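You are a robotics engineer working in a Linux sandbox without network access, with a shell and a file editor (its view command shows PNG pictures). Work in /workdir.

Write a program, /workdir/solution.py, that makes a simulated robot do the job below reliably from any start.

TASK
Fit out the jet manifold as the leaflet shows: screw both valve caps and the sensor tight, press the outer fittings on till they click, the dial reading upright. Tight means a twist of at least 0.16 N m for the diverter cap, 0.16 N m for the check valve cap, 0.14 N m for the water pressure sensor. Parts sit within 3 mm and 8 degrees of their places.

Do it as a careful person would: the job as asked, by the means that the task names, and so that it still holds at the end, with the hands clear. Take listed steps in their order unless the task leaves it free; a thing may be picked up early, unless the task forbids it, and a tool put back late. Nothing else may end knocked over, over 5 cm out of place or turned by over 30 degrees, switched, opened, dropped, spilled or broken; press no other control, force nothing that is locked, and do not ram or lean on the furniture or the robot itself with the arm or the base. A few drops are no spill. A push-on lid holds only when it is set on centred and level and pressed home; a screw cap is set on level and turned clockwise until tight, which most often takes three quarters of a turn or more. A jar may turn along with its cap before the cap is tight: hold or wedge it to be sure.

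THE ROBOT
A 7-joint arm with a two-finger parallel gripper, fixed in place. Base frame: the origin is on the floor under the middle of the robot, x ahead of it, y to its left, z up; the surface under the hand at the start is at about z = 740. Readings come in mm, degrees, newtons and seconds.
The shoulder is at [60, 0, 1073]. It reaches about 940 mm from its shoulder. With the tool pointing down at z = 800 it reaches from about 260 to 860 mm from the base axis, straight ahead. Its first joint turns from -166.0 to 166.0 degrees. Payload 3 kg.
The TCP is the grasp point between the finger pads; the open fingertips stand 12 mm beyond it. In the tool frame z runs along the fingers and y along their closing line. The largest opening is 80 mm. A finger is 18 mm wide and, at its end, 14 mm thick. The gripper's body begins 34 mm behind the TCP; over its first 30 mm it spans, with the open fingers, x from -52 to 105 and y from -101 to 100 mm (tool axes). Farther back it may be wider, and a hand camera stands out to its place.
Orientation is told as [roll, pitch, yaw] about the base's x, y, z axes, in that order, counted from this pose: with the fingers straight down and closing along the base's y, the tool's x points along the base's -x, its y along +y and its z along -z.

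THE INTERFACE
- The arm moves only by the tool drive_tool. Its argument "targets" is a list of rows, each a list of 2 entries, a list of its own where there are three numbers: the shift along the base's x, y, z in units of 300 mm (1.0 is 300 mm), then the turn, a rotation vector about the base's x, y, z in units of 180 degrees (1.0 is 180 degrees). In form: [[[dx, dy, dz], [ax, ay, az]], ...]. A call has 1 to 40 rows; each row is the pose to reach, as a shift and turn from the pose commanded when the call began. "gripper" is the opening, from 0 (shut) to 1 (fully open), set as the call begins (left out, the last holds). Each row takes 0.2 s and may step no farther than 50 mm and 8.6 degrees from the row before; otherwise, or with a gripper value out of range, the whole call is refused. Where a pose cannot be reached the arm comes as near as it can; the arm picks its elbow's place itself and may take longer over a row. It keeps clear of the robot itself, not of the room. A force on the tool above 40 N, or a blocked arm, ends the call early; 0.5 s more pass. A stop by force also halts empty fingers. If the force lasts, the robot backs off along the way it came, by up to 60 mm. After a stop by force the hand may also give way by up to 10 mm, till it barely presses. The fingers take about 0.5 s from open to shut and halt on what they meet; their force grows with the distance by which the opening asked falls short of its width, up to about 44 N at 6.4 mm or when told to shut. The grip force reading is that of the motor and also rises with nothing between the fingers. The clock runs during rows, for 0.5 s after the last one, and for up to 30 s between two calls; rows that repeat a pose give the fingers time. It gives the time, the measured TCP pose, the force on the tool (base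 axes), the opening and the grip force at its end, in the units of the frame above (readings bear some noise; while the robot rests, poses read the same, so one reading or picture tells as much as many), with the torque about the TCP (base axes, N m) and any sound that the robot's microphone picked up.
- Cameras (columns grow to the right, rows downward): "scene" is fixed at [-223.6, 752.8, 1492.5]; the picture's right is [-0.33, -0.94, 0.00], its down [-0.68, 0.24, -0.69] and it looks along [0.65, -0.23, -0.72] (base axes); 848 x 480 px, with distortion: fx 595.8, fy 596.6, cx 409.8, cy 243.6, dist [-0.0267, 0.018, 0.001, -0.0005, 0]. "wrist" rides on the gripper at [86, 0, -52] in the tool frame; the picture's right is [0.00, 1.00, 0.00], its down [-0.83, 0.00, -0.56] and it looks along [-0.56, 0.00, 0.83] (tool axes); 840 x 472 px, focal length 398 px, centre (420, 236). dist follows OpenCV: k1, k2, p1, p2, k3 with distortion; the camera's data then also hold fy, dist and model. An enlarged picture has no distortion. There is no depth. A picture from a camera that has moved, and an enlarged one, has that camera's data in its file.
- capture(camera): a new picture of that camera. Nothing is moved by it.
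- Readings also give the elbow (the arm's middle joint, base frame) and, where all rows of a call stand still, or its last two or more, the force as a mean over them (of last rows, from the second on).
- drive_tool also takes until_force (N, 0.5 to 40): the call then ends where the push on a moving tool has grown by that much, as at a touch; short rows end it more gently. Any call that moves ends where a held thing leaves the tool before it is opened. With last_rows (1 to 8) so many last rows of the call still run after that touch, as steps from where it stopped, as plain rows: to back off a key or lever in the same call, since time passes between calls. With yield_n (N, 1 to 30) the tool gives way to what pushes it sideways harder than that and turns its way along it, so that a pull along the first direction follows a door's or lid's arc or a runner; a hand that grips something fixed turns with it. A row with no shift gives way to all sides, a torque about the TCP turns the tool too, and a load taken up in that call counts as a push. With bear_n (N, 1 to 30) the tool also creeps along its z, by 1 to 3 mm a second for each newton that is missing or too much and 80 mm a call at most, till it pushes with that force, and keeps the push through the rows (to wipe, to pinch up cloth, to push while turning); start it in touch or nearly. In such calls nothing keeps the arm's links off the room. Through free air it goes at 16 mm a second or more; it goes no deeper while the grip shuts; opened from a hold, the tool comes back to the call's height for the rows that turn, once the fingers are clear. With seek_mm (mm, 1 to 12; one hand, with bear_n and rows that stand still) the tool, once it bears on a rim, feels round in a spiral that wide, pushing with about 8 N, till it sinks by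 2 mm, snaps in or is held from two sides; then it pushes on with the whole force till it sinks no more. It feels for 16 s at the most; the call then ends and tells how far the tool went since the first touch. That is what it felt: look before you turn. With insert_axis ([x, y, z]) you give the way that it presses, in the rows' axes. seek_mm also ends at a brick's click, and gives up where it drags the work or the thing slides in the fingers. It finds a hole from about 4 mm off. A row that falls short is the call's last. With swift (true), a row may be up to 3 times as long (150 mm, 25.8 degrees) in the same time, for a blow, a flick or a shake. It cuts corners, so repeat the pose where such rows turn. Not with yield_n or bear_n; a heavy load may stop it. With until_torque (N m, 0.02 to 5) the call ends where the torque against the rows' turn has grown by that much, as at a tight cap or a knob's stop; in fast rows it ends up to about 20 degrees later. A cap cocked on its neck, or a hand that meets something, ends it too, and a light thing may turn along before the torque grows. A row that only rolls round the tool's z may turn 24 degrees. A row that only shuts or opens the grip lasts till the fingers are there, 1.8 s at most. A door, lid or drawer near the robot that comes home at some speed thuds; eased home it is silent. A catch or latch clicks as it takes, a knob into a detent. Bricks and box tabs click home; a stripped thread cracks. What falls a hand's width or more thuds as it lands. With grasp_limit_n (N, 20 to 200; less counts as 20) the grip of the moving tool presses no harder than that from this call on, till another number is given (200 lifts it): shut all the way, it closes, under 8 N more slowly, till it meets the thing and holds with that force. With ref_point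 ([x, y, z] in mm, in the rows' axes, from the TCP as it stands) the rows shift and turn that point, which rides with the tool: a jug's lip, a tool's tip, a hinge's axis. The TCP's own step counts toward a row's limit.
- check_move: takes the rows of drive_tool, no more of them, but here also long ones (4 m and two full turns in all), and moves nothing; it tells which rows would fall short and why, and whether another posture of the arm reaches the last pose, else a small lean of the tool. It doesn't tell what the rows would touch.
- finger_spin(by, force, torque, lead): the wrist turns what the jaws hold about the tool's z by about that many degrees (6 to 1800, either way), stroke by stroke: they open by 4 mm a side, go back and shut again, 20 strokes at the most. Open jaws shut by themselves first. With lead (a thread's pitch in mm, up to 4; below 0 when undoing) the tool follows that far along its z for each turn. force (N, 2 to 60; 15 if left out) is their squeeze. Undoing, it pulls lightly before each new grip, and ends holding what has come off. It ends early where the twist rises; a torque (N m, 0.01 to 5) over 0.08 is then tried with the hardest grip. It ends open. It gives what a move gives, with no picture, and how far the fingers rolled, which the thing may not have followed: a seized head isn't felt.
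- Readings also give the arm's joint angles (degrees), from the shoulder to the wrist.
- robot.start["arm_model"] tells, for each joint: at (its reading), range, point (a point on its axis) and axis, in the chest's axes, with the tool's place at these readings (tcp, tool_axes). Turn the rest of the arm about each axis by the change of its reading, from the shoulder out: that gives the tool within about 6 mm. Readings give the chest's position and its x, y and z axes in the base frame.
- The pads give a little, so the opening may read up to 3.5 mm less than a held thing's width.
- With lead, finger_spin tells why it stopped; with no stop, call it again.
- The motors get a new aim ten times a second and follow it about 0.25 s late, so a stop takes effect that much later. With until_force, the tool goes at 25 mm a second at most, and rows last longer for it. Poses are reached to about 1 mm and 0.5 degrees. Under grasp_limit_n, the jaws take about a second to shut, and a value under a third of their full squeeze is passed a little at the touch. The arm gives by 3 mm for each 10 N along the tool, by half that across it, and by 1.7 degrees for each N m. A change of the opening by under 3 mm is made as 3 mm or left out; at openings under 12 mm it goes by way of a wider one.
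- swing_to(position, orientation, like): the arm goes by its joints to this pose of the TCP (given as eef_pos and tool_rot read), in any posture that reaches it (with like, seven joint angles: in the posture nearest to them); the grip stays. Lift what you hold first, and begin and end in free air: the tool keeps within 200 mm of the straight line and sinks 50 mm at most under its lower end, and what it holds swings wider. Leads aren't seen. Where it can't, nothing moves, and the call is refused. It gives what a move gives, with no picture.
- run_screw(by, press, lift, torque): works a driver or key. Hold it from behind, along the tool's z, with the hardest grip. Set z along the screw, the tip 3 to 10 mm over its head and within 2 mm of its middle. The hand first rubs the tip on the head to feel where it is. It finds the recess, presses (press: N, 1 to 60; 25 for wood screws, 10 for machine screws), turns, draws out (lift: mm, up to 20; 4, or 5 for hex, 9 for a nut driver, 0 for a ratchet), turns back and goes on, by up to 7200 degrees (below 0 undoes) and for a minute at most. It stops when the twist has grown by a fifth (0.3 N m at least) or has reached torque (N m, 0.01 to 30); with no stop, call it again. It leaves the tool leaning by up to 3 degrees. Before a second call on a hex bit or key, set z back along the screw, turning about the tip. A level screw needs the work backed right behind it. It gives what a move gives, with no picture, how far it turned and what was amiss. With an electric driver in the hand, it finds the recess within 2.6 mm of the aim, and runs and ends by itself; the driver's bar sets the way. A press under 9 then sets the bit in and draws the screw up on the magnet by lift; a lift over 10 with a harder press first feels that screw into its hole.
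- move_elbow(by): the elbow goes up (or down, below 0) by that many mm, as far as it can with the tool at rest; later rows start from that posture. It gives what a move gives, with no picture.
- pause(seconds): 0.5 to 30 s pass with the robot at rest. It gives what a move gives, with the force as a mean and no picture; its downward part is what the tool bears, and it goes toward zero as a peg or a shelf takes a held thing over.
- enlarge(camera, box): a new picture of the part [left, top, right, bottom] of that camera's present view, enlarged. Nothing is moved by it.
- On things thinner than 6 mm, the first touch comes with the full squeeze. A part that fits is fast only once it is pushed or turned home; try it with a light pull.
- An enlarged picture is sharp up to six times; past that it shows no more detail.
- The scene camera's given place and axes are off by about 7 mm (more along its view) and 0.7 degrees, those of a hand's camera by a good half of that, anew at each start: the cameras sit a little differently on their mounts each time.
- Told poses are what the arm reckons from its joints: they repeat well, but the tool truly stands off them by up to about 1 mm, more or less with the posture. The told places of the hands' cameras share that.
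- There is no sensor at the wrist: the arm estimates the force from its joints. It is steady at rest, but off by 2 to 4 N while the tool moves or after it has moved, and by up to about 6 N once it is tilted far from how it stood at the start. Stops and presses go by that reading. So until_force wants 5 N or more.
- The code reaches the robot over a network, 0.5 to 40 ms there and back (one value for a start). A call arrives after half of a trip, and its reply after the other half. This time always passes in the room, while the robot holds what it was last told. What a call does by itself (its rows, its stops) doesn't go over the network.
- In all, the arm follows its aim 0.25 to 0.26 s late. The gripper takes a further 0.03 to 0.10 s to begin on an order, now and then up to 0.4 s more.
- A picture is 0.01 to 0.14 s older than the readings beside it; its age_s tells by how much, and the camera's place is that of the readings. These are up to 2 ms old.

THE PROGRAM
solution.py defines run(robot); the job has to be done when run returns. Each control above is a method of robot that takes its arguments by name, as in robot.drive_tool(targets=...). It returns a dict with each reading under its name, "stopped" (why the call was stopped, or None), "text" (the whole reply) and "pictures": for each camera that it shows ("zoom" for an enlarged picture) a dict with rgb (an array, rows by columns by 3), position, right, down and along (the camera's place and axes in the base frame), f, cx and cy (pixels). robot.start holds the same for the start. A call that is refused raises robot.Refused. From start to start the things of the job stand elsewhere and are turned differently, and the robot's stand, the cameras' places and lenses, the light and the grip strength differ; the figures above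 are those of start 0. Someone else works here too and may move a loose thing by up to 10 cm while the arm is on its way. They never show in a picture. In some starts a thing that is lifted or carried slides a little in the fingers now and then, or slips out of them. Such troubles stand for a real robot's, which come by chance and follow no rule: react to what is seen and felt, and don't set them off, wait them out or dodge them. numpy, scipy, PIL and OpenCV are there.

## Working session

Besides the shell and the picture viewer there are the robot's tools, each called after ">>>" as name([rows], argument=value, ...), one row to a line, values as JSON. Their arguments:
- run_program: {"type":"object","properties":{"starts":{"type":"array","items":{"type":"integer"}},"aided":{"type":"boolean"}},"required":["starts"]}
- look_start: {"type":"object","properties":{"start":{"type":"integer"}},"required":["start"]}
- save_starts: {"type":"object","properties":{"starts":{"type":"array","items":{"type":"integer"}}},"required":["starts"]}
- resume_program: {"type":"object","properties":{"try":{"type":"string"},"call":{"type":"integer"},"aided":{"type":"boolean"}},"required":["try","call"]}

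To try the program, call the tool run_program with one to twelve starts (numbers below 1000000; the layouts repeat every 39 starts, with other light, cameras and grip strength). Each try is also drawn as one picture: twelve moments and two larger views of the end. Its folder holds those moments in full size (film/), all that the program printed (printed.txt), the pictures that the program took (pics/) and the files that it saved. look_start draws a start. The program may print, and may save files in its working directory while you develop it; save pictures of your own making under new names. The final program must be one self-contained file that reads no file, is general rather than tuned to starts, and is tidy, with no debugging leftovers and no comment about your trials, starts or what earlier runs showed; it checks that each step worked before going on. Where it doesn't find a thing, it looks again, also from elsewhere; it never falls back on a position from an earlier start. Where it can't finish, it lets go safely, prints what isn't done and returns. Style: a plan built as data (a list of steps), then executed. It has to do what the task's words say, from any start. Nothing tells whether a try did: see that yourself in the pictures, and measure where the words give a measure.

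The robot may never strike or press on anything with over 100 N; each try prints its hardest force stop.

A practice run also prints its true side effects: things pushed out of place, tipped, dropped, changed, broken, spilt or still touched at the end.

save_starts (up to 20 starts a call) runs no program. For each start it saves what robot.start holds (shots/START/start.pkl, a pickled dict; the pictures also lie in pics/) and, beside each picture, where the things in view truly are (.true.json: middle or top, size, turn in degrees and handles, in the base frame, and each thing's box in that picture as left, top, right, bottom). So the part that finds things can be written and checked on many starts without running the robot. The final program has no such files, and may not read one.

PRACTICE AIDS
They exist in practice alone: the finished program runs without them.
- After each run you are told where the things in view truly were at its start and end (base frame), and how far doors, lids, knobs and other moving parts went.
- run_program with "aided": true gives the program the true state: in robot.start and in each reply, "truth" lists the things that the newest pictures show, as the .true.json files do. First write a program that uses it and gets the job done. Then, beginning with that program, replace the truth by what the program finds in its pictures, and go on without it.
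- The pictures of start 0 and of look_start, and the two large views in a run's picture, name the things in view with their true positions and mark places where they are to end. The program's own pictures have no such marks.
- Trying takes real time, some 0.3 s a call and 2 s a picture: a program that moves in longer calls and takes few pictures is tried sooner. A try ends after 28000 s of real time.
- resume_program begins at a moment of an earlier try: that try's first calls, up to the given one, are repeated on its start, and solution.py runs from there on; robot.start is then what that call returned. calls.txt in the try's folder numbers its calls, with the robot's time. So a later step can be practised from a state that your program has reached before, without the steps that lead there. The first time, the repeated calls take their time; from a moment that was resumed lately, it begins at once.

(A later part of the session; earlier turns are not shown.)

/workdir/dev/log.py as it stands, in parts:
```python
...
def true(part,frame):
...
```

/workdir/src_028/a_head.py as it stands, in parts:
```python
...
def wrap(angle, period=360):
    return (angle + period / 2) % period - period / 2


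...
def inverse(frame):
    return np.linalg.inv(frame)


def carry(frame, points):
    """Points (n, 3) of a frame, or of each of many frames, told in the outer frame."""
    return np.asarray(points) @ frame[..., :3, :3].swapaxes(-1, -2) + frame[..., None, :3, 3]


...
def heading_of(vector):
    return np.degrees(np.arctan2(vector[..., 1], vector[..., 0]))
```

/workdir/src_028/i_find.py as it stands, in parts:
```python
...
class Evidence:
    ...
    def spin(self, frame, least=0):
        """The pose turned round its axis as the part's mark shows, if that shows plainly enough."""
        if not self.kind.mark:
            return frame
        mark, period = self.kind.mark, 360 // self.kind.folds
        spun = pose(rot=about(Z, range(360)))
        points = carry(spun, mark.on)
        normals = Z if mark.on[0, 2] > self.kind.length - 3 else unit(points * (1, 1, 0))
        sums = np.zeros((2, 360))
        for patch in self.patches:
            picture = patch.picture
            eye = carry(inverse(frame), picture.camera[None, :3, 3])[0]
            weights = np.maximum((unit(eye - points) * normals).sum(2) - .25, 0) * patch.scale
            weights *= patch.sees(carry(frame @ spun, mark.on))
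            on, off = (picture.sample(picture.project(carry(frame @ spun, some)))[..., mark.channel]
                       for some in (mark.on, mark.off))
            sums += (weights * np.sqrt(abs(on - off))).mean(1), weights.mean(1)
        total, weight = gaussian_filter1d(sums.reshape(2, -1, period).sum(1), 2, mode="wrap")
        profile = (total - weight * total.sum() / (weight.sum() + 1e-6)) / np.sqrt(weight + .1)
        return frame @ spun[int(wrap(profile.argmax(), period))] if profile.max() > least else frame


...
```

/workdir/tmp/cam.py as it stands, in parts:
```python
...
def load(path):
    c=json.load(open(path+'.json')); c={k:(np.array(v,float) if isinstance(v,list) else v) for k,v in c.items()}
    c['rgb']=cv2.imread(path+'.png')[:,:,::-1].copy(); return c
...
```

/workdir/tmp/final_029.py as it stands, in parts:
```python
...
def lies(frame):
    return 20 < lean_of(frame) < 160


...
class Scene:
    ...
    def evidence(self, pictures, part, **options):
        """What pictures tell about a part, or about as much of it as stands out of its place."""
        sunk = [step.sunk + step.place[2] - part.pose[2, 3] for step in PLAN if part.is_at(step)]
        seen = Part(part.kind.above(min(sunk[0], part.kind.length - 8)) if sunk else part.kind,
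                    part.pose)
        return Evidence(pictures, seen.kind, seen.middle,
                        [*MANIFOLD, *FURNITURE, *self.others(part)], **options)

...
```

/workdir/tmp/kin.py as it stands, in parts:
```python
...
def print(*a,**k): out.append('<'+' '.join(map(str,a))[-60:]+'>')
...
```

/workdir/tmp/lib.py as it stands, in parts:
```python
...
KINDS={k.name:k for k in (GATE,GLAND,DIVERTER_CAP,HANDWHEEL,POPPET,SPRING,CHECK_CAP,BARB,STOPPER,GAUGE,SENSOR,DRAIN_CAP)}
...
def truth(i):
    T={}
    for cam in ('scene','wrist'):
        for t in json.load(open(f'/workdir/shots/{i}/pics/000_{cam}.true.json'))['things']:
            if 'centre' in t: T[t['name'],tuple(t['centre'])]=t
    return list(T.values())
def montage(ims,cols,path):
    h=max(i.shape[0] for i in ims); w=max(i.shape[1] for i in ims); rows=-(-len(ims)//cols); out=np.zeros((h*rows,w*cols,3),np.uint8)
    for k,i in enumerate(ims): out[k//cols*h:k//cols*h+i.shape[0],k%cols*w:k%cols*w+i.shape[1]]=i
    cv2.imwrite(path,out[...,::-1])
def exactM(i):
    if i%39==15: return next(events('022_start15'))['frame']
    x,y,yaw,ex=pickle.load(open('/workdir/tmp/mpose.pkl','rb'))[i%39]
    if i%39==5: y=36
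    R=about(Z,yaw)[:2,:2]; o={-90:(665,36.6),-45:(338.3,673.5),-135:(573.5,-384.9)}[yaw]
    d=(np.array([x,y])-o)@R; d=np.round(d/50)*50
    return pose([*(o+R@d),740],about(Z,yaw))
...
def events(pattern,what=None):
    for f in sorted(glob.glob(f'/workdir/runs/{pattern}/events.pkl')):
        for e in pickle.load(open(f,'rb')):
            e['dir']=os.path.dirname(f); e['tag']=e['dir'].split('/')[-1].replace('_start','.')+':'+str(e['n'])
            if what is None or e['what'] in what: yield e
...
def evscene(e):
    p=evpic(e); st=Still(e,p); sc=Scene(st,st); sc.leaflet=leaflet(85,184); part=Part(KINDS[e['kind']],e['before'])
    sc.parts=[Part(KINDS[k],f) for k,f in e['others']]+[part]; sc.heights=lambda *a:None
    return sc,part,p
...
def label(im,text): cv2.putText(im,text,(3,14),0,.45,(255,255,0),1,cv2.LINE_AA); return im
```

View /workdir/tmp/v.png

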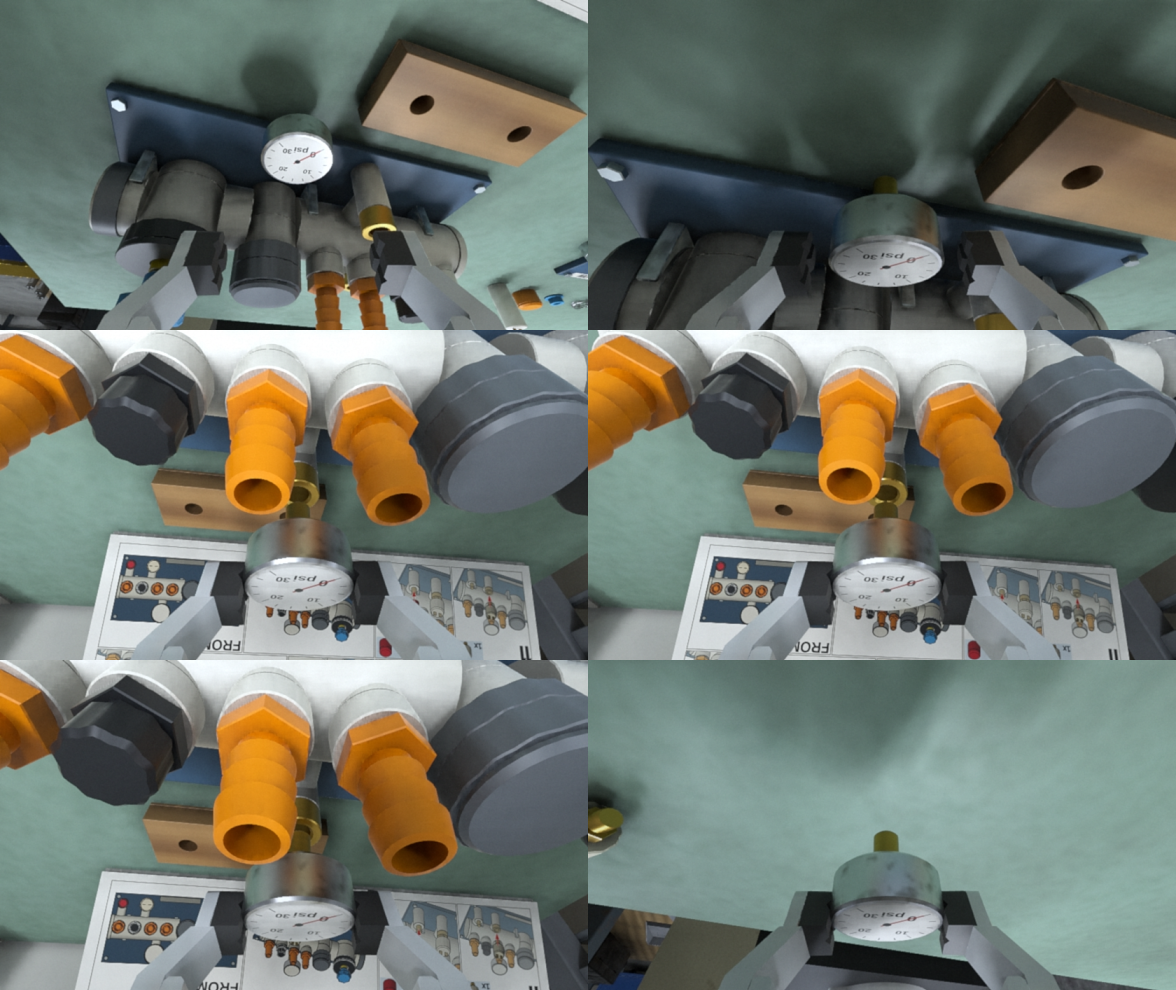

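>>> run_program(starts=[210,215,217,218,219,220,222,228,229])

```text
start 210: the program ran to its end; ended at 1378 s after 761 calls; force stops 0; side effects: none; picture: runs/031_start210/film.png
truly, at the start (base frame, mm): diverter gate middle [177.0, 487.0, 778.0], turned 24.0 degrees; stem gland middle [286.0, 683.0, 751.0], turned -20.0 degrees; check valve poppet middle [187.0, 669.0, 763.0], turned -72.0 degrees; coil spring middle [438.0, 316.0, 759.0], turned -160.0 degrees; diverter cap middle [644.0, 377.0, 748.0], turned 172.0 degrees; valve handwheel middle [358.0, 757.0, 752.0], turned 165.0 degrees; check valve cap middle [275.0, 424.0, 755.0], turned -135.0 degrees; hose barb middle [266.0, 528.0, 751.0], turned -59.0 degrees; hose barb middle [487.0, 392.0, 751.0], turned 103.0 degrees; hose barb middle [406.0, 451.0, 751.0], turned -9.0 degrees; blanking stopper middle [534.0, 351.0, 752.0], turned -124.0 degrees; pressure gauge middle [596.0, 504.0, 760.0], turned -145.0 degrees; water pressure sensor middle [487.0, 692.0, 755.0], turned -93.0 degrees; drain cap middle [538.0, 452.0, 750.0], turned -164.0 degrees
truly, at the end (base frame, mm): stem gland middle [373.0, 637.0, 811.0], turned -34.0 degrees; diverter cap middle [374.0, 637.0, 808.0], turned -82.0 degrees; valve handwheel middle [374.0, 638.0, 836.0], turned -46.0 degrees; check valve cap middle [419.0, 592.0, 815.0], turned -13.0 degrees; hose barb middle [450.0, 561.0, 824.0], turned 15.0 degrees; hose barb middle [523.0, 489.0, 824.0], turned -105.0 degrees; hose barb middle [474.0, 537.0, 824.0], turned -105.0 degrees; blanking stopper middle [499.0, 513.0, 816.0], turned -102.0 degrees; pressure gauge middle [499.0, 585.0, 806.0], turned -44.0 degrees;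 water pressure sensor middle [451.0, 489.0, 811.0], turned -121.0 degrees; drain cap middle [487.0, 453.0, 796.0], turned 140.0 degrees; gauge stand middle [572.0, 612.0, 748.0], turned -45.0 degrees; small capacitor middle [595.0, 246.0, 772.0], turned -45.0 degrees; manifold leaflet middle [617.0, 764.0, 873.0], turned -46.0 degrees
truly, parts that move: bench grinder switch turns from -7 (shut) to 7 (open) degrees: -7 at the start, -7 to -7 on the way, -7 at the end
hose barb: the held thing left the tool; the commanded pose is now the measured one
blanking stopper: the blanking stopper is not where it was
pressure gauge: the pressure gauge is not seen to be home

start 215: the program ran to its end; ended at 1174 s after 631 calls; force stops 0; side effects: none; picture: runs/031_start215/film.png
truly, at the start (base frame, mm): diverter gate middle [666.0, 247.0, 778.0], turned 40.0 degrees; stem gland middle [518.0, 19.0, 751.0], turned 140.0 degrees; check valve poppet middle [536.0, 249.0, 763.0], turned -149.0 degrees; coil spring middle [589.0, 251.0, 759.0], turned 46.0 degrees; diverter cap middle [634.0, -268.0, 748.0], turned 71.0 degrees; valve handwheel middle [767.0, 266.0, 752.0], turned -101.0 degrees; check valve cap middle [520.0, 152.0, 755.0], turned 55.0 degrees; hose barb middle [789.0, -141.0, 751.0], turned 43.0 degrees; hose barb middle [714.0, -156.0, 751.0], turned 178.0 degrees; hose barb middle [413.0, -170.0, 751.0], turned 49.0 degrees; blanking stopper middle [762.0, 136.0, 752.0], turned -55.0 degrees; pressure gauge middle [638.0, -179.0, 760.0], turned -8.0 degrees; water pressure sensor middle [746.0, -46.0, 763.0], turned 27.0 degrees; drain cap middle [798.0, 73.0, 750.0], turned -93.0 degrees
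truly, at the end (base frame, mm): stem gland middle [665.0, 136.0, 811.0], turned 5.0 degrees; diverter cap middle [665.0, 136.0, 808.0], turned -18.0 degrees; valve handwheel middle [665.0, 136.0, 836.0], turned -45.0 degrees; check valve cap middle [665.0, 72.0, 815.0], turned 12.0 degrees; hose barb middle [665.0, -74.0, 824.0], turned -151.0 degrees; hose barb middle [665.0, -6.0, 824.0], turned -149.0 degrees; hose barb middle [665.0, 28.0, 824.0], turned -149.0 degrees; blanking stopper middle [665.0, -40.0, 816.0], turned -149.0 degrees; pressure gauge middle [717.0, 11.0, 806.0], turned -89.0 degrees; water pressure sensor middle [615.0, -23.0, 811.0], turned -125.0 degrees; drain cap middle [615.0, -74.0, 796.0], turned 115.0 degrees; gauge stand middle [787.0, -22.0, 748.0], turned -90.0 degrees; small capacitor middle [545.0, -297.0, 772.0], turned -90.0 degrees; manifold leaflet middle [934.0, 81.0, 873.0], turned -89.0 degrees
truly, parts that move: bench grinder switch turns from -7 (shut) to 7 (open) degrees: -7 at the start, -7 to -7 on the way, -7 at the end

start 217: the program ran to its end; ended at 1142 s after 593 calls; force stops 0; side effects: none; picture: runs/031_start217/film.png
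truly, at the start (base frame, mm): diverter gate middle [779.0, 104.0, 778.0], turned -58.0 degrees; stem gland middle [436.0, 228.0, 751.0], turned 149.0 degrees; check valve poppet middle [675.0, 240.0, 763.0], turned 30.0 degrees; coil spring middle [627.0, 223.0, 759.0], turned 15.0 degrees; diverter cap middle [618.0, -130.0, 748.0], turned -96.0 degrees; valve handwheel middle [745.0, 272.0, 752.0], turned 148.0 degrees; check valve cap middle [525.0, 10.0, 755.0], turned 123.0 degrees; hose barb middle [784.0, -141.0, 751.0], turned 11.0 degrees; hose barb middle [689.0, -167.0, 751.0], turned 8.0 degrees; hose barb middle [450.0, 112.0, 751.0], turned 57.0 degrees; blanking stopper middle [550.0, -61.0, 752.0], turned 108.0 degrees; pressure gauge middle [743.0, 205.0, 760.0], turned 3.0 degrees; water pressure sensor middle [767.0, -223.0, 755.0], turned -154.0 degrees; drain cap middle [420.0, -56.0, 750.0], turned 149.0 degrees; small capacitor middle [545.0, -297.0, 772.0], turned -90.0 degrees; capacitor boot middle [535.0, -360.0, 751.0], turned -90.0 degrees
truly, at the end (base frame, mm): stem gland middle [665.0, 136.0, 811.0], turned 163.0 degrees; diverter cap middle [665.0, 136.0, 808.0], turned -47.0 degrees; valve handwheel middle [665.0, 136.0, 836.0], turned 45.0 degrees; check valve cap middle [665.0, 72.0, 815.0], turned 65.0 degrees; hose barb middle [665.0, -74.0, 824.0], turned 151.0 degrees; hose barb middle [665.0, -6.0, 824.0], turned -150.0 degrees; hose barb middle [665.0, 28.0, 824.0], turned -152.0 degrees; blanking stopper middle [665.0, -40.0, 816.0], turned -150.0 degrees; pressure gauge middle [717.0, 11.0, 806.0], turned -89.0 degrees; water pressure sensor middle [615.0, -23.0, 811.0], turned -120.0 degrees; drain cap middle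 [615.0, -74.0, 796.0], turned 14.0 degrees; gauge stand middle [787.0, -22.0, 748.0], turned -90.0 degrees; manifold leaflet middle [944.0, 68.0, 873.0], turned -90.0 degrees

start 218: the program ran to its end; ended at 1216 s after 651 calls; force stops 0; side effects: none; picture: runs/031_start218/film.png
truly, at the start (base frame, mm): diverter gate middle [344.0, 709.0, 778.0], turned -22.0 degrees; stem gland middle [237.0, 635.0, 751.0], turned 61.0 degrees; check valve poppet middle [235.0, 385.0, 763.0], turned -116.0 degrees; coil spring middle [450.0, 705.0, 759.0], turned -26.0 degrees; diverter cap middle [668.0, 379.0, 748.0], turned 81.0 degrees; valve handwheel middle [486.0, 662.0, 752.0], turned 137.0 degrees; check valve cap middle [323.0, 369.0, 755.0], turned -5.0 degrees; hose barb middle [403.0, 478.0, 751.0], turned 23.0 degrees; hose barb middle [216.0, 514.0, 751.0], turned 87.0 degrees; hose barb middle [504.0, 327.0, 751.0], turned 138.0 degrees; blanking stopper middle [386.0, 310.0, 752.0], turned 137.0 degrees; pressure gauge middle [595.0, 591.0, 760.0], turned 5.0 degrees; water pressure sensor middle [783.0, 434.0, 755.0], turned -146.0 degrees; drain cap middle [600.0, 426.0, 750.0], turned -32.0 degrees
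truly, at the end (base frame, mm): stem gland middle [409.0, 602.0, 811.0], turned -119.0 degrees; diverter cap middle [409.0, 602.0, 808.0], turned 68.0 degrees; valve handwheel middle [409.0, 603.0, 836.0], turned -91.0 degrees; check valve cap middle [455.0, 557.0, 815.0], turned -2.0 degrees; hose barb middle [510.0, 501.0, 824.0], turned -162.0 degrees; hose barb middle [486.0, 525.0, 824.0], turned -106.0 degrees; hose barb middle [558.0, 453.0, 824.0], turned -165.0 degrees; blanking stopper middle [534.0, 477.0, 816.0], turned -105.0 degrees; pressure gauge middle [534.0, 550.0, 806.0], turned -46.0 degrees; water pressure sensor middle [486.0, 454.0, 811.0], turned -93.0 degrees; drain cap middle [522.0, 418.0, 796.0], turned -106.0 degrees; gauge stand middle [643.0, 533.0, 748.0], turned -40.0 degrees; small capacitor middle [631.0, 211.0, 772.0], turned -45.0 degrees; manifold leaflet middle [694.0, 715.0, 873.0], turned -45.0 degrees
truly, parts that move: bench grinder switch turns from -7 (shut) to 7 (open) degrees: -7 at the start, -7 to -7 on the way, -7 at the end; bench grinder wheels turns from 0 (shut) to 180 (open) degrees: 0 at the start, 0 to 0 on the way, 0 at the end
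stem gland: the stem gland is not where it was

start 219: the program ran to its end; ended at 1172 s after 624 calls; force stops 0; side effects: none; picture: runs/031_start219/film.png
truly, at the start (base frame, mm): diverter gate middle [740.0, 308.0, 778.0], turned -177.0 degrees; stem gland middle [539.0, 232.0, 751.0], turned -75.0 degrees; check valve poppet middle [441.0, 95.0, 763.0], turned 121.0 degrees; coil spring middle [426.0, 213.0, 759.0], turned 136.0 degrees; diverter cap middle [564.0, -109.0, 748.0], turned -100.0 degrees; valve handwheel middle [808.0, 325.0, 752.0], turned -166.0 degrees; check valve cap middle [546.0, 302.0, 755.0], turned 173.0 degrees; hose barb middle [416.0, -175.0, 751.0], turned -1.0 degrees; hose barb middle [349.0, 233.0, 751.0], turned -50.0 degrees; hose barb middle [524.0, 112.0, 751.0], turned 129.0 degrees; blanking stopper middle [750.0, 120.0, 752.0], turned -7.0 degrees; pressure gauge middle [612.0, -207.0, 760.0], turned -154.0 degrees; water pressure sensor middle [761.0, 231.0, 755.0], turned 56.0 degrees; drain cap middle [801.0, 129.0, 750.0], turned 153.0 degrees; small capacitor middle [545.0, -247.0, 772.0], turned -90.0 degrees; capacitor boot middle [535.0, -310.0, 751.0], turned -90.0 degrees
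truly, at the end (base frame, mm): stem gland middle [665.0, 186.0, 811.0], turned -31.0 degrees; diverter cap middle [665.0, 186.0, 808.0], turned -115.0 degrees; valve handwheel middle [665.0, 186.0, 836.0], turned -135.0 degrees; check valve cap middle [665.0, 122.0, 815.0], turned 147.0 degrees; hose barb middle [665.0, 78.0, 824.0], turned -151.0 degrees; hose barb middle [665.0, -24.0, 824.0], turned 151.0 degrees; hose barb middle [665.0, 44.0, 824.0], turned -150.0 degrees; blanking stopper middle [665.0, 10.0, 816.0], turned -148.0 degrees; pressure gauge middle [717.0, 61.0, 806.0], turned -92.0 degrees; water pressure sensor middle [615.0, 27.0, 811.0], turned -111.0 degrees; drain cap middle [615.0, -24.0, 796.0], turned -150.0 degrees; gauge stand middle [787.0, 28.0, 748.0], turned -90.0 degrees; small capacitor middle [545.0, -247.0, 772.0], turned -90.0 degrees; manifold leaflet middle [944.0, 118.0, 873.0], turned -90.0 degrees

start 220: the program ran to its end; ended at 1242 s after 657 calls; force stops 0; side effects: none; picture: runs/031_start220/film.png
truly, at the start (base frame, mm): diverter gate middle [472.0, -30.0, 778.0], turned -147.0 degrees; stem gland middle [799.0, 168.0, 751.0], turned -177.0 degrees; check valve poppet middle [429.0, 234.0, 763.0], turned 54.0 degrees; coil spring middle [566.0, 137.0, 759.0], turned -17.0 degrees; diverter cap middle [751.0, -144.0, 748.0], turned -4.0 degrees; valve handwheel middle [640.0, 221.0, 752.0], turned -116.0 degrees; check valve cap middle [555.0, 226.0, 755.0], turned 145.0 degrees; hose barb middle [583.0, -30.0, 752.0], turned 7.0 degrees; hose barb middle [797.0, 79.0, 751.0], turned -162.0 degrees; hose barb middle [486.0, -162.0, 751.0], turned -145.0 degrees; blanking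 stopper middle [664.0, -117.0, 752.0], turned -140.0 degrees; pressure gauge middle [583.0, -86.0, 760.0], turned -86.0 degrees; water pressure sensor middle [534.0, 67.0, 755.0], turned -174.0 degrees; drain cap middle [768.0, -236.0, 750.0], turned -74.0 degrees; small capacitor middle [545.0, -297.0, 772.0], turned -90.0 degrees; gauge stand middle [787.0, -22.0, 748.0], turned -90.0 degrees
truly, at the end (base frame, mm): stem gland middle [665.0, 136.0, 811.0], turned -146.0 degrees; diverter cap middle [665.0, 136.0, 808.0], turned 133.0 degrees; valve handwheel middle [665.0, 136.0, 836.0], turned 134.0 degrees; check valve cap middle [665.0, 72.0, 815.0], turned -153.0 degrees; hose barb middle [665.0, -74.0, 824.0], turned 120.0 degrees; hose barb middle [665.0, 28.0, 824.0], turned -150.0 degrees; hose barb middle [665.0, -6.0, 824.0], turned -150.0 degrees; blanking stopper middle [665.0, -40.0, 816.0], turned -150.0 degrees; pressure gauge middle [717.0, 11.0, 806.0], turned -92.0 degrees; water pressure sensor middle [615.0, -23.0, 811.0], turned -118.0 degrees; drain cap middle [615.0, -74.0, 796.0], turned 45.0 degrees; gauge stand middle [787.0, -22.0, 748.0], turned -90.0 degrees; small capacitor middle [545.0, -297.0, 772.0], turned -90.0 degrees; manifold leaflet middle [944.0, 68.0, 873.0], turned -90.0 degrees
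diverter gate: the held thing left the tool; the commanded pose is now the measured one

start 222: the program ran to its end; ended at 1207 s after 642 calls; force stops 0; side effects: none; picture: runs/031_start222/film.png
truly, at the start (base frame, mm): diverter gate middle [242.0, 609.0, 778.0], turned -164.0 degrees; stem gland middle [336.0, 646.0, 751.0], turned -122.0 degrees; check valve poppet middle [502.0, 712.0, 763.0], turned -25.0 degrees; coil spring middle [360.0, 739.0, 759.0], turned 79.0 degrees; diverter cap middle [700.0, 418.0, 748.0], turned 128.0 degrees; valve handwheel middle [414.0, 705.0, 752.0], turned 3.0 degrees; check valve cap middle [379.0, 346.0, 755.0], turned -103.0 degrees; hose barb middle [255.0, 503.0, 751.0], turned -72.0 degrees; hose barb middle [350.0, 516.0, 751.0], turned 57.0 degrees; hose barb middle [618.0, 294.0, 751.0], turned -142.0 degrees; blanking stopper middle [474.0, 362.0, 752.0], turned 130.0 degrees; pressure gauge middle [555.0, 575.0, 760.0], turned -31.0 degrees; water pressure sensor middle [643.0, 362.0, 755.0], turned -79.0 degrees; drain cap middle [319.0, 434.0, 750.0], turned 0.0 degrees; small capacitor middle [631.0, 211.0, 772.0], turned -45.0 degrees; capacitor boot middle [668.0, 159.0, 751.0], turned -45.0 degrees
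truly, at the end (base frame, mm): stem gland middle [410.0, 602.0, 811.0], turned 150.0 degrees; diverter cap middle [409.0, 602.0, 808.0], turned -140.0 degrees; valve handwheel middle [410.0, 602.0, 836.0], turned 87.0 degrees; check valve cap middle [455.0, 556.0, 815.0], turned 80.0 degrees; hose barb middle [558.0, 453.0, 824.0], turned -106.0 degrees; hose barb middle [486.0, 525.0, 824.0], turned -105.0 degrees; hose barb middle [510.0, 501.0, 824.0], turned -106.0 degrees; blanking stopper middle [534.0, 477.0, 816.0], turned -105.0 degrees; pressure gauge middle [535.0, 550.0, 806.0], turned -45.0 degrees; water pressure sensor middle [486.0, 454.0, 811.0], turned -117.0 degrees; drain cap middle [523.0, 418.0, 796.0], turned -165.0 degrees; gauge stand middle [607.0, 576.0, 748.0], turned -45.0 degrees; manifold leaflet middle [655.0, 751.0, 873.0], turned -45.0 degrees

start 228: the program ran to its end; ended at 1305 s after 700 calls; force stops 0; side effects: none; picture: runs/031_start228/film.png
truly, at the start (base frame, mm): diverter gate middle [728.0, 248.0, 778.0], turned -172.0 degrees; stem gland middle [556.0, 49.0, 751.0], turned 83.0 degrees; check valve poppet middle [548.0, 142.0, 763.0], turned -117.0 degrees; coil spring middle [611.0, 177.0, 759.0], turned 98.0 degrees; diverter cap middle [791.0, -314.0, 748.0], turned -3.0 degrees; valve handwheel middle [669.0, 201.0, 752.0], turned -178.0 degrees; check valve cap middle [436.0, 44.0, 755.0], turned -56.0 degrees; hose barb middle [634.0, -163.0, 751.0], turned -109.0 degrees; hose barb middle [578.0, -124.0, 751.0], turned -171.0 degrees; hose barb middle [510.0, -37.0, 751.0], turned 10.0 degrees; blanking stopper middle [542.0, -219.0, 752.0], turned 99.0 degrees; pressure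 gauge middle [798.0, 38.0, 760.0], turned -61.0 degrees; water pressure sensor middle [507.0, -110.0, 755.0], turned -97.0 degrees; drain cap middle [716.0, -261.0, 750.0], turned 53.0 degrees; bench grinder switch middle [673.0, 580.0, 928.0], turned to -7.0 degrees (shut -7.0, open 7.0); bench grinder wheels middle [748.0, 580.0, 1025.0], turned to 0.0 degrees (shut 0.0, open 180.0)
truly, at the end (base frame, mm): stem gland middle [666.0, 85.0, 811.0], turned 158.0 degrees; diverter cap middle [665.0, 86.0, 808.0], turned -46.0 degrees; valve handwheel middle [666.0, 85.0, 836.0], turned -45.0 degrees; check valve cap middle [665.0, 22.0, 815.0], turned -100.0 degrees; hose barb middle [665.0, -56.0, 824.0], turned -92.0 degrees; hose barb middle [665.0, -22.0, 824.0], turned -151.0 degrees; hose barb middle [665.0, -124.0, 824.0], turned -147.0 degrees; blanking stopper middle [665.0, -90.0, 816.0], turned -150.0 degrees; pressure gauge middle [717.0, -39.0, 806.0], turned -89.0 degrees; water pressure sensor middle [615.0, -73.0, 811.0], turned -134.0 degrees; drain cap middle [615.0, -124.0, 796.0], turned -172.0 degrees; gauge stand middle [787.0, -72.0, 748.0], turned -90.0 degrees; small capacitor middle [545.0, -347.0, 772.0], turned -90.0 degrees; manifold leaflet middle [944.0, 18.0, 873.0], turned -90.0 degrees
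truly, parts that move: bench grinder switch turns from -7 (shut) to 7 (open) degrees: -7 at the start, -7 to -7 on the way, -7 at the end; bench grinder wheels turns from 0 (shut) to 180 (open) degrees: 0 at the start, 0 to 0 on the way, 0 at the end
diverter gate: the diverter gate is not where it was
valve handwheel: the valve handwheel is not seen to be home

start 229: the program ran to its end; ended at 1187 s after 626 calls; force stops 0; side effects: none; picture: runs/031_start229/film.png
truly, at the start (base frame, mm): diverter gate middle [377.0, 125.0, 778.0], turned 141.0 degrees; stem gland middle [662.0, 186.0, 751.0], turned -96.0 degrees; check valve poppet middle [498.0, 177.0, 763.0], turned 81.0 degrees; coil spring middle [587.0, 218.0, 759.0], turned -98.0 degrees; diverter cap middle [528.0, -40.0, 748.0], turned -165.0 degrees; valve handwheel middle [783.0, 158.0, 752.0], turned 68.0 degrees; check valve cap middle [567.0, 85.0, 755.0], turned -23.0 degrees; hose barb middle [523.0, -150.0, 751.0], turned -4.0 degrees; hose barb middle [717.0, -335.0, 751.0], turned -150.0 degrees; hose barb middle [733.0, -169.0, 751.0], turned -124.0 degrees; blanking stopper middle [452.0, -140.0, 752.0], turned 122.0 degrees; pressure gauge middle [798.0, 54.0, 760.0], turned -58.0 degrees; water pressure sensor middle [793.0, -259.0, 755.0], turned 174.0 degrees; drain cap middle [459.0, 108.0, 750.0], turned 3.0 degrees
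truly, at the end (base frame, mm): stem gland middle [665.0, 86.0, 811.0], turned 9.0 degrees; diverter cap middle [665.0, 86.0, 808.0], turned -58.0 degrees; valve handwheel middle [666.0, 86.0, 836.0], turned -90.0 degrees; check valve cap middle [665.0, 22.0, 815.0], turned 97.0 degrees; hose barb middle [665.0, -56.0, 824.0], turned -151.0 degrees; hose barb middle [665.0, -22.0, 824.0], turned -178.0 degrees; hose barb middle [665.0, -124.0, 824.0], turned -152.0 degrees; blanking stopper middle [665.0, -90.0, 816.0], turned -149.0 degrees; pressure gauge middle [717.0, -39.0, 806.0], turned -90.0 degrees; water pressure sensor middle [615.0, -73.0, 811.0], turned -120.0 degrees; drain cap middle [615.0, -124.0, 796.0], turned -163.0 degrees; gauge stand middle [787.0, -72.0, 748.0], turned -90.0 degrees; small capacitor middle [545.0, -347.0, 772.0], turned -90.0 degrees; manifold leaflet middle [944.0, 18.0, 873.0], turned -89.0 degrees
diverter gate: the diverter gate is not where it was
```

```bash
cd /workdir; python3 - <<'EOF'
exec(open('/workdir/tmp/lib.py').read())
for i in range(39):
    for t in truth(i):
        if 'stand' in t['name']: print(i,carry(inverse(exactM(i)),[t['centre']])[0].round()[:2],round(wrap(t['yaw']-heading_of(exactM(i)[:3,0]))),end=' | ')
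print()
import glob,json,cv2
ims=[]
for n in (218,197,206):
    i=n%39; M=exactM(i)
    fs=sorted(glob.glob(f'/workdir/runs/*_start{n}/pics/*_wrist.json'),key=lambda f:int(f.split('/')[-1].split('_')[0]))
    for f in (fs[1],):
        ims.append(label(cv2.resize(cv2.imread(f[:-4]+'png')[...,::-1],None,fx=.5,fy=.5,interpolation=cv2.INTER_AREA),f'{n} first survey'))
for f in sorted(glob.glob('/workdir/runs/031_start218/film/*.png'))[:9]:
    ims.append(label(cv2.resize(cv2.imread(f)[...,::-1],(420,236),interpolation=cv2.INTER_AREA),f.split('/')[-1]))
montage(ims,3,'/workdir/tmp/v.png')
EOF
```

```text
20 [159. 122.] 0 | 38 [159. 122.] 0 | 
```

View /workdir/tmp/v.png

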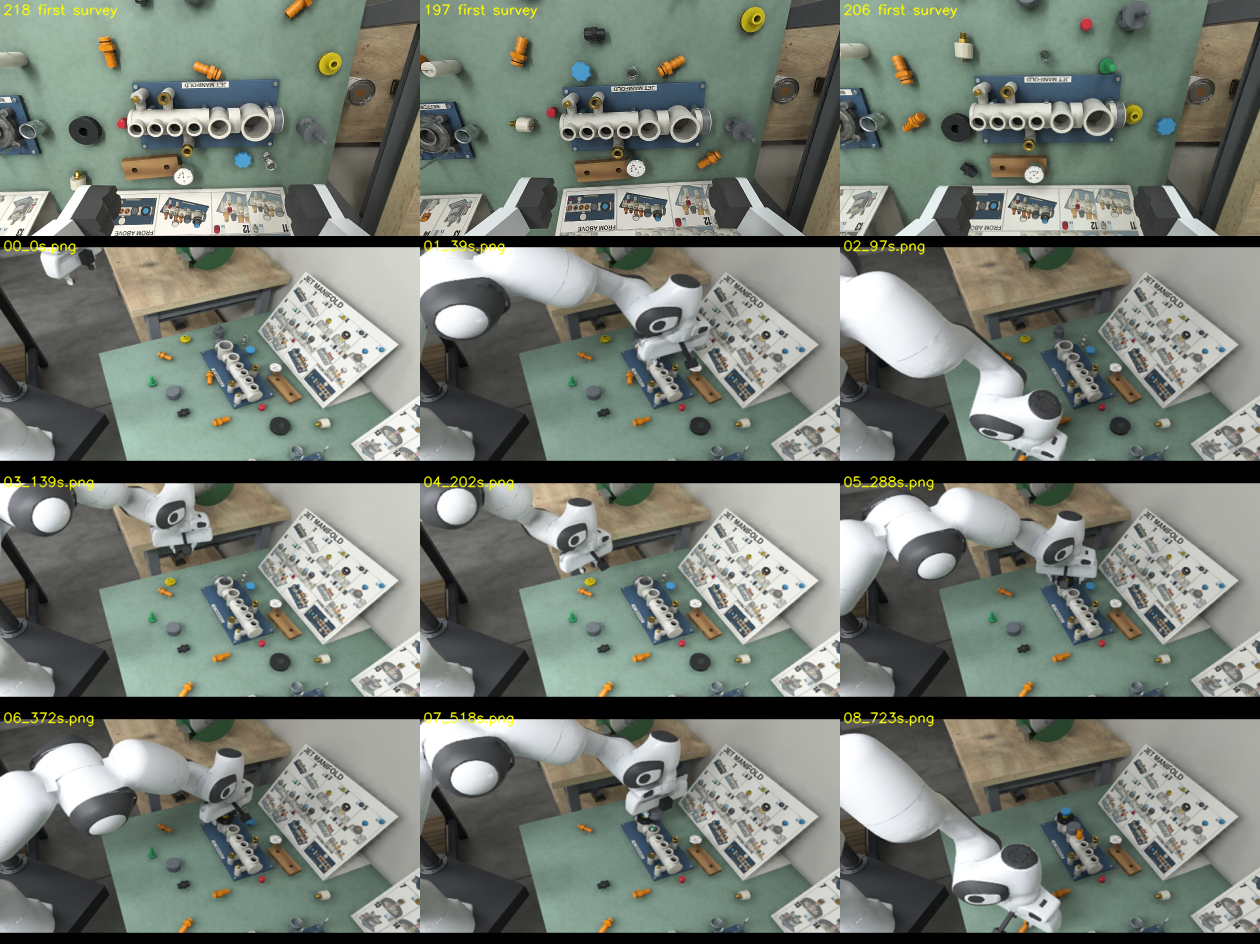

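```bash
cd /workdir && cp -r src src_029
grep -n "STAND\|rested(\|resting(" src/*.py | cut -c1-170; cat tmp/reg.py; cat > tmp/spinhand.py <<'EOF'
exec(open('/workdir/tmp/lib.py').read())
import collections
src=open('/workdir/src/i_find.py').read().replace("return frame @ spun[int(wrap(profile.argmax(), period))] if profile.max() > least else frame","self.top=profile.max(); self.here=profile[0]; return frame @ spun[int(wrap(profile.argmax(), period))]")
exec(src)
rows=collections.defaultdict(list)
for e in events('02[3-7]_*',('hover',)):
    k=KINDS[e['kind']]
    if not k.mark or not e['truth'] or lies(e['after']): continue
    sc,part,p=evscene(e); part.pose=e['after']; ev=sc.evidence([p],part)
    if not ev.patches: continue
    f=ev.spin(part.pose); t=e['truth'][0]; per=360/k.folds
    err=lambda fr: wrap(t['yaw']-heading_of((e['frame']@fr)[:3,0]),per)
    rows[k.name].append((e['tag'],round(err(part.pose)),round(err(f)),round(ev.top,2),round(ev.here,2)))
pickle.dump(dict(rows),open('/workdir/tmp/spinhand.pkl','wb'))
for k,L in rows.items():
    print(k,len(L)); print('  before/after/top/here:',' '.join(f'{a}/{b}/{c}/{d}' for t,a,b,c,d in sorted(L,key=lambda r:r[3])))
EOF
python3 tmp/spinhand.py
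```

```text
src/b_things.py:133:STAND = block((96, 221), (98, 146), (0, 17), "wood")
src/c_body.py:130:def rested(kind, frame):
src/c_body.py:135:    for top, borne in ((PLATE, True), (STAND, ~in_hole)):
src/c_body.py:141:def resting(kind, x, y, heading, lean):
src/c_body.py:144:    return rested(kind, pose([x, y, 0] - rot @ kind.heart, rot))
src/c_body.py:160:    return rested(kind, pivot @ pose(rot=about(Y, rest - lean_of(frame))) @ inverse(pivot) @ frame)
src/i_find.py:46:        for solid in (TABLE, PLATE, LABEL, STAND, *known):
src/i_find.py:166:            frames = [resting(self.kind, *(place + about(Z, way) @ X * shift)[:2], way, lean)
src/i_find.py:190:        flipped = self.slide(rested(self.kind, self.shifted(frame, np.r_[0, 0, 0, Z * 180])), 3, 3)
src/j_scene.py:16:        return Heights([STAND, *self.others(*but)])
src/k_fitter.py:73:                        left = Part(kind, resting(kind, *spot, heading, rest))
src/k_fitter.py:76:                        goals.append(resting(kind, *spot, heading, loose) @ spins)
src/k_fitter.py:335:        holds = self.holds(part, Heights([STAND, *self.scene.leaflet, *fitted]))
# finder regression on the first surveys of earlier runs
exec(open('/workdir/tmp/lib.py').read())
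def pics_of(run,a,b):
    E=list(events(run)); e=dict(E[0]); P=[]
    for k in range(a,b): e['pic']=k; e['width']=80; P.append(evpic(e))
    return P,e
def leaf_of(run):
    import re
    l=[x for x in open(f'/workdir/runs/{run}/log.txt') if 'leaflet' in x][0]; return leaflet(*map(float,re.search(r'\[(.*)\]',l).group(1).split()))
if __name__=='__main__':
  for d in sys.argv[1:]:
    for run in sorted(map(os.path.basename,glob.glob('/workdir/runs/'+d))):
        if not os.path.exists(f'/workdir/runs/{run}/events.pkl'): continue
        i=int(run.split('start')[1]); P,e=pics_of(run,1,12); t=time.time()
        parts=find_parts(P,[s.kind for s in PLAN],[*MANIFOLD,*FURNITURE,*leaf_of(run)]); T=truth(i%39); out=[]
        for p in parts:
            c=carry(p.pose,[Z*p.kind.length/2])[0]; L=[(np.linalg.norm(carry(inverse(e['frame']),[x['centre']])[0]-c),x['tilt']) for x in T if x['name']==p.kind.name]
            if L and (min(L)[0]>3 or abs(min(L)[1]-lean_of(p.pose))>10): out.append(f'{p.kind.name} off {min(L)[0]:.0f} tilt {min(L)[1]}/{lean_of(p.pose):.0f}')
        print(run,len(parts),f'{time.time()-t:.0f}s',*out,flush=True)
diverter gate 60
  before/after/top/here: -3/-9/0.01/0.0 -2/-5/0.01/0.01 -47/-83/0.01/0.0 1/58/0.01/0.0 -11/7/0.01/0.0 -83/45/0.01/0.01 0/-21/0.01/0.0 -9/-1/0.01/0.0 -2/-21/0.02/0.0 -4/-6/0.02/0.02 3/47/0.02/0.0 -4/-69/0.02/0.01 0/-62/0.02/0.01 -2/-3/0.03/0.03 -15/11/0.03/0.0 41/-72/0.03/-0.01 -7/-5/0.03/0.03 4/9/0.03/0.02 1/6/0.03/0.02 0/7/0.04/0.01 -2/-3/0.04/0.04 1/-7/0.05/0.02 -2/9/0.06/0.02 -2/4/0.06/0.02 -4/-6/0.07/0.06 0/-9/0.08/0.04 -1/7/0.08/0.02 1/3/0.09/0.09 73/-22/0.09/0.06 84/76/0.09/0.07 3/41/0.09/-0.02 -5/-5/0.1/0.1 -5/6/0.1/0.09 4/3/0.1/0.1 -2/7/0.1/0.02 -1/16/0.11/0.02 41/-89/0.11/-0.12 -3/0/0.12/0.1 -4/-3/0.12/0.12 6/6/0.13/0.13 0/1/0.13/0.12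 -1/-3/0.13/0.12 3/2/0.14/0.14 86/-47/0.14/-0.03 12/5/0.16/0.05 -2/-1/0.16/0.15 -2/0/0.16/0.15 2/1/0.18/0.18 12/8/0.19/0.12 1/0/0.19/0.19 0/-1/0.2/0.2 3/1/0.21/0.19 0/1/0.21/0.21 0/2/0.21/0.2 -2/-3/0.22/0.22 -4/-3/0.23/0.23 -13/6/0.23/0.01 -4/-3/0.33/0.32 -4/-2/0.35/0.33 3/3/0.37/0.37
valve handwheel 54
  before/after/top/here: 0/0/0.0/0.0 -3/-3/0.0/0.0 1/1/0.0/0.0 0/0/0.0/0.0 -2/-2/0.0/0.0 -1/-1/0.0/0.0 7/7/0.0/0.0 -16/-16/0.0/0.0 -11/-11/0.0/0.0 -1/-11/0.0/-0.0 11/11/0.0/0.0 0/0/0.0/0.0 12/-12/0.01/-0.01 1/-11/0.01/-0.0 0/3/0.01/0.01 1/-3/0.01/0.01 -1/-10/0.01/-0.01 0/-5/0.01/0.01 1/-16/0.01/0.0 -1/-20/0.01/-0.02 0/-7/0.01/0.0 -8/18/0.01/-0.01 -1/-14/0.01/0.01 1/-13/0.01/-0.01 1/-16/0.02/-0.01 0/8/0.02/0.01 -1/22/0.02/0.02 0/-8/0.02/0.0 0/12/0.02/0.0 14/22/0.02/0.01 1/-2/0.02/0.01 -1/0/0.02/0.02 0/-18/0.03/-0.02 0/-11/0.03/-0.0 0/-4/0.03/0.02 0/-8/0.03/0.0 -2/-2/0.04/0.04 -1/0/0.04/0.04 -1/9/0.04/0.01 1/0/0.04/0.03 -17/-15/0.04/0.04 -1/2/0.05/0.05 -3/-18/0.06/0.02 0/-4/0.06/0.04 0/5/0.06/0.04 -1/-1/0.07/0.07 0/20/0.07/-0.01 0/0/0.07/0.07 0/0/0.09/0.09 0/1/0.1/0.1 -1/1/0.1/0.1 14/0/0.13/-0.08 0/0/0.13/0.13 0/1/0.16/0.16
pressure gauge 46
  before/after/top/here: 0/153/0.0/0.0 -2/99/0.01/0.0 104/-158/0.01/-0.01 14/59/0.02/0.0 2/0/0.02/0.01 0/4/0.05/0.03 0/0/0.07/0.07 2/1/0.08/0.08 0/-2/0.1/0.09 -2/4/0.1/0.05 -2/50/0.11/0.08 119/-2/0.11/0.02 1/-2/0.14/0.12 0/-6/0.16/0.04 3/-2/0.17/0.07 -1/151/0.17/0.02 -1/-6/0.19/0.07 1/-1/0.2/0.19 2/2/0.25/0.25 0/0/0.25/0.25 1/1/0.26/0.26 -1/0/0.26/0.26 -2/3/0.26/0.14 0/0/0.27/0.27 2/2/0.28/0.28 4/-1/0.3/0.11 1/-2/0.31/0.24 0/4/0.33/0.19 0/-2/0.33/0.29 -1/1/0.34/0.29 0/2/0.37/0.3 -2/2/0.38/0.16 0/2/0.38/0.3 -1/0/0.38/0.35 -1/1/0.39/0.32 2/6/0.39/0.22 -2/5/0.39/0.05 -2/4/0.4/0.09 0/2/0.4/0.34 -1/5/0.43/0.11 -8/-1/0.46/0.11 -1/3/0.47/0.27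 -1/2/0.5/0.3 1/4/0.53/0.37 0/-4/0.54/0.31 -2/3/0.55/0.23
```

```bash
cd /workdir && python3 - <<'EOF'
exec(open('/workdir/tmp/lib.py').read())
rows=pickle.load(open('/workdir/tmp/spinhand.pkl','rb')); R={r[0]:r for r in rows['diverter gate']}
last={}
for e in events('02[1-7]_*',('hover',)):
    if e['kind']=='diverter gate' and e['truth'] and np.hypot(*e['after'][:2,3])<10:
        t=e['truth'][0]; err=wrap(t['yaw']-heading_of((e['frame']@e['after'])[:3,0]),180)
        last[e['tag'].split(':')[0]]=(round(err),round(wrap(heading_of(e['tool'][:3,0]),180)),R.get(e['tag'],'')[2:])
print(len(last)); print(*[f'{k}:{v[0]}' for k,v in last.items() if abs(v[0])<=5]); 
for k,v in last.items():
    if abs(v[0])>5: print(k,v)
EOF
python3 -c "
import json
d=json.load(open('/workdir/shots/5/pics/000_scene.true.json')); print(d.keys()); print([t for t in d['things'] if t['name'] in ('diverter gate','pressure gauge')])"; ls start0/pics
```

```text
60
021.0:-2 021.1:-4 021.14:0 021.2:1 021.22:3 021.28:1 021.3:-4 021.5:4 022.0:1 022.11:0 022.12:3 022.15:-1 022.16:4 022.17:1 022.22:0 022.3:-2 022.4:0 023.19:-3 023.20:1 023.21:-2 023.24:-2 023.25:-4 023.26:-3 023.33:-2 023.34:3 024.10:-4 024.13:1 024.15:-2 024.18:-5 024.23:-2 024.6:3 024.7:-4 024.8:1 024.9:0 025.27:-4 025.29:0 025.31:0 025.32:4 025.35:-2 025.36:1 025.37:3 026.27:-2 026.35:-1 026.38:-4 026.42:-4 026.59:4 026.61:1 026.63:3 026.64:-2 027.40:0 027.41:0 027.45:3 027.46:-2 027.47:0 027.49:0 027.50:2
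025.30 (6, 40, (6, np.float64(0.13), np.float64(0.13)))
025.38 (-7, -20, (-5, np.float64(0.03), np.float64(0.03)))
027.43 (-11, 50, (7, np.float64(0.01), np.float64(0.0)))
027.73 (-9, 60, (-1, np.float64(0.01), np.float64(0.0)))
dict_keys(['time_s', 'things'])
[{'name': 'diverter gate', 'centre': [486.0, 102.0, 778.0], 'size': [41.0, 41.0, 77.0], 'yaw': 33.0, 'tilt': 0, 'foot_top_z': [740.0, 817.0], 'box': [321, 265, 349, 314]}, {'name': 'pressure gauge', 'centre': [798.0, -313.0, 760.0], 'size': [42.0, 42.0, 40.0], 'yaw': 173.0, 'tilt': 0, 'foot_top_z': [740.0, 780.0], 'box': [667, 359, 704, 395]}]
000_scene.json
000_scene.png
000_wrist.json
000_wrist.png
```

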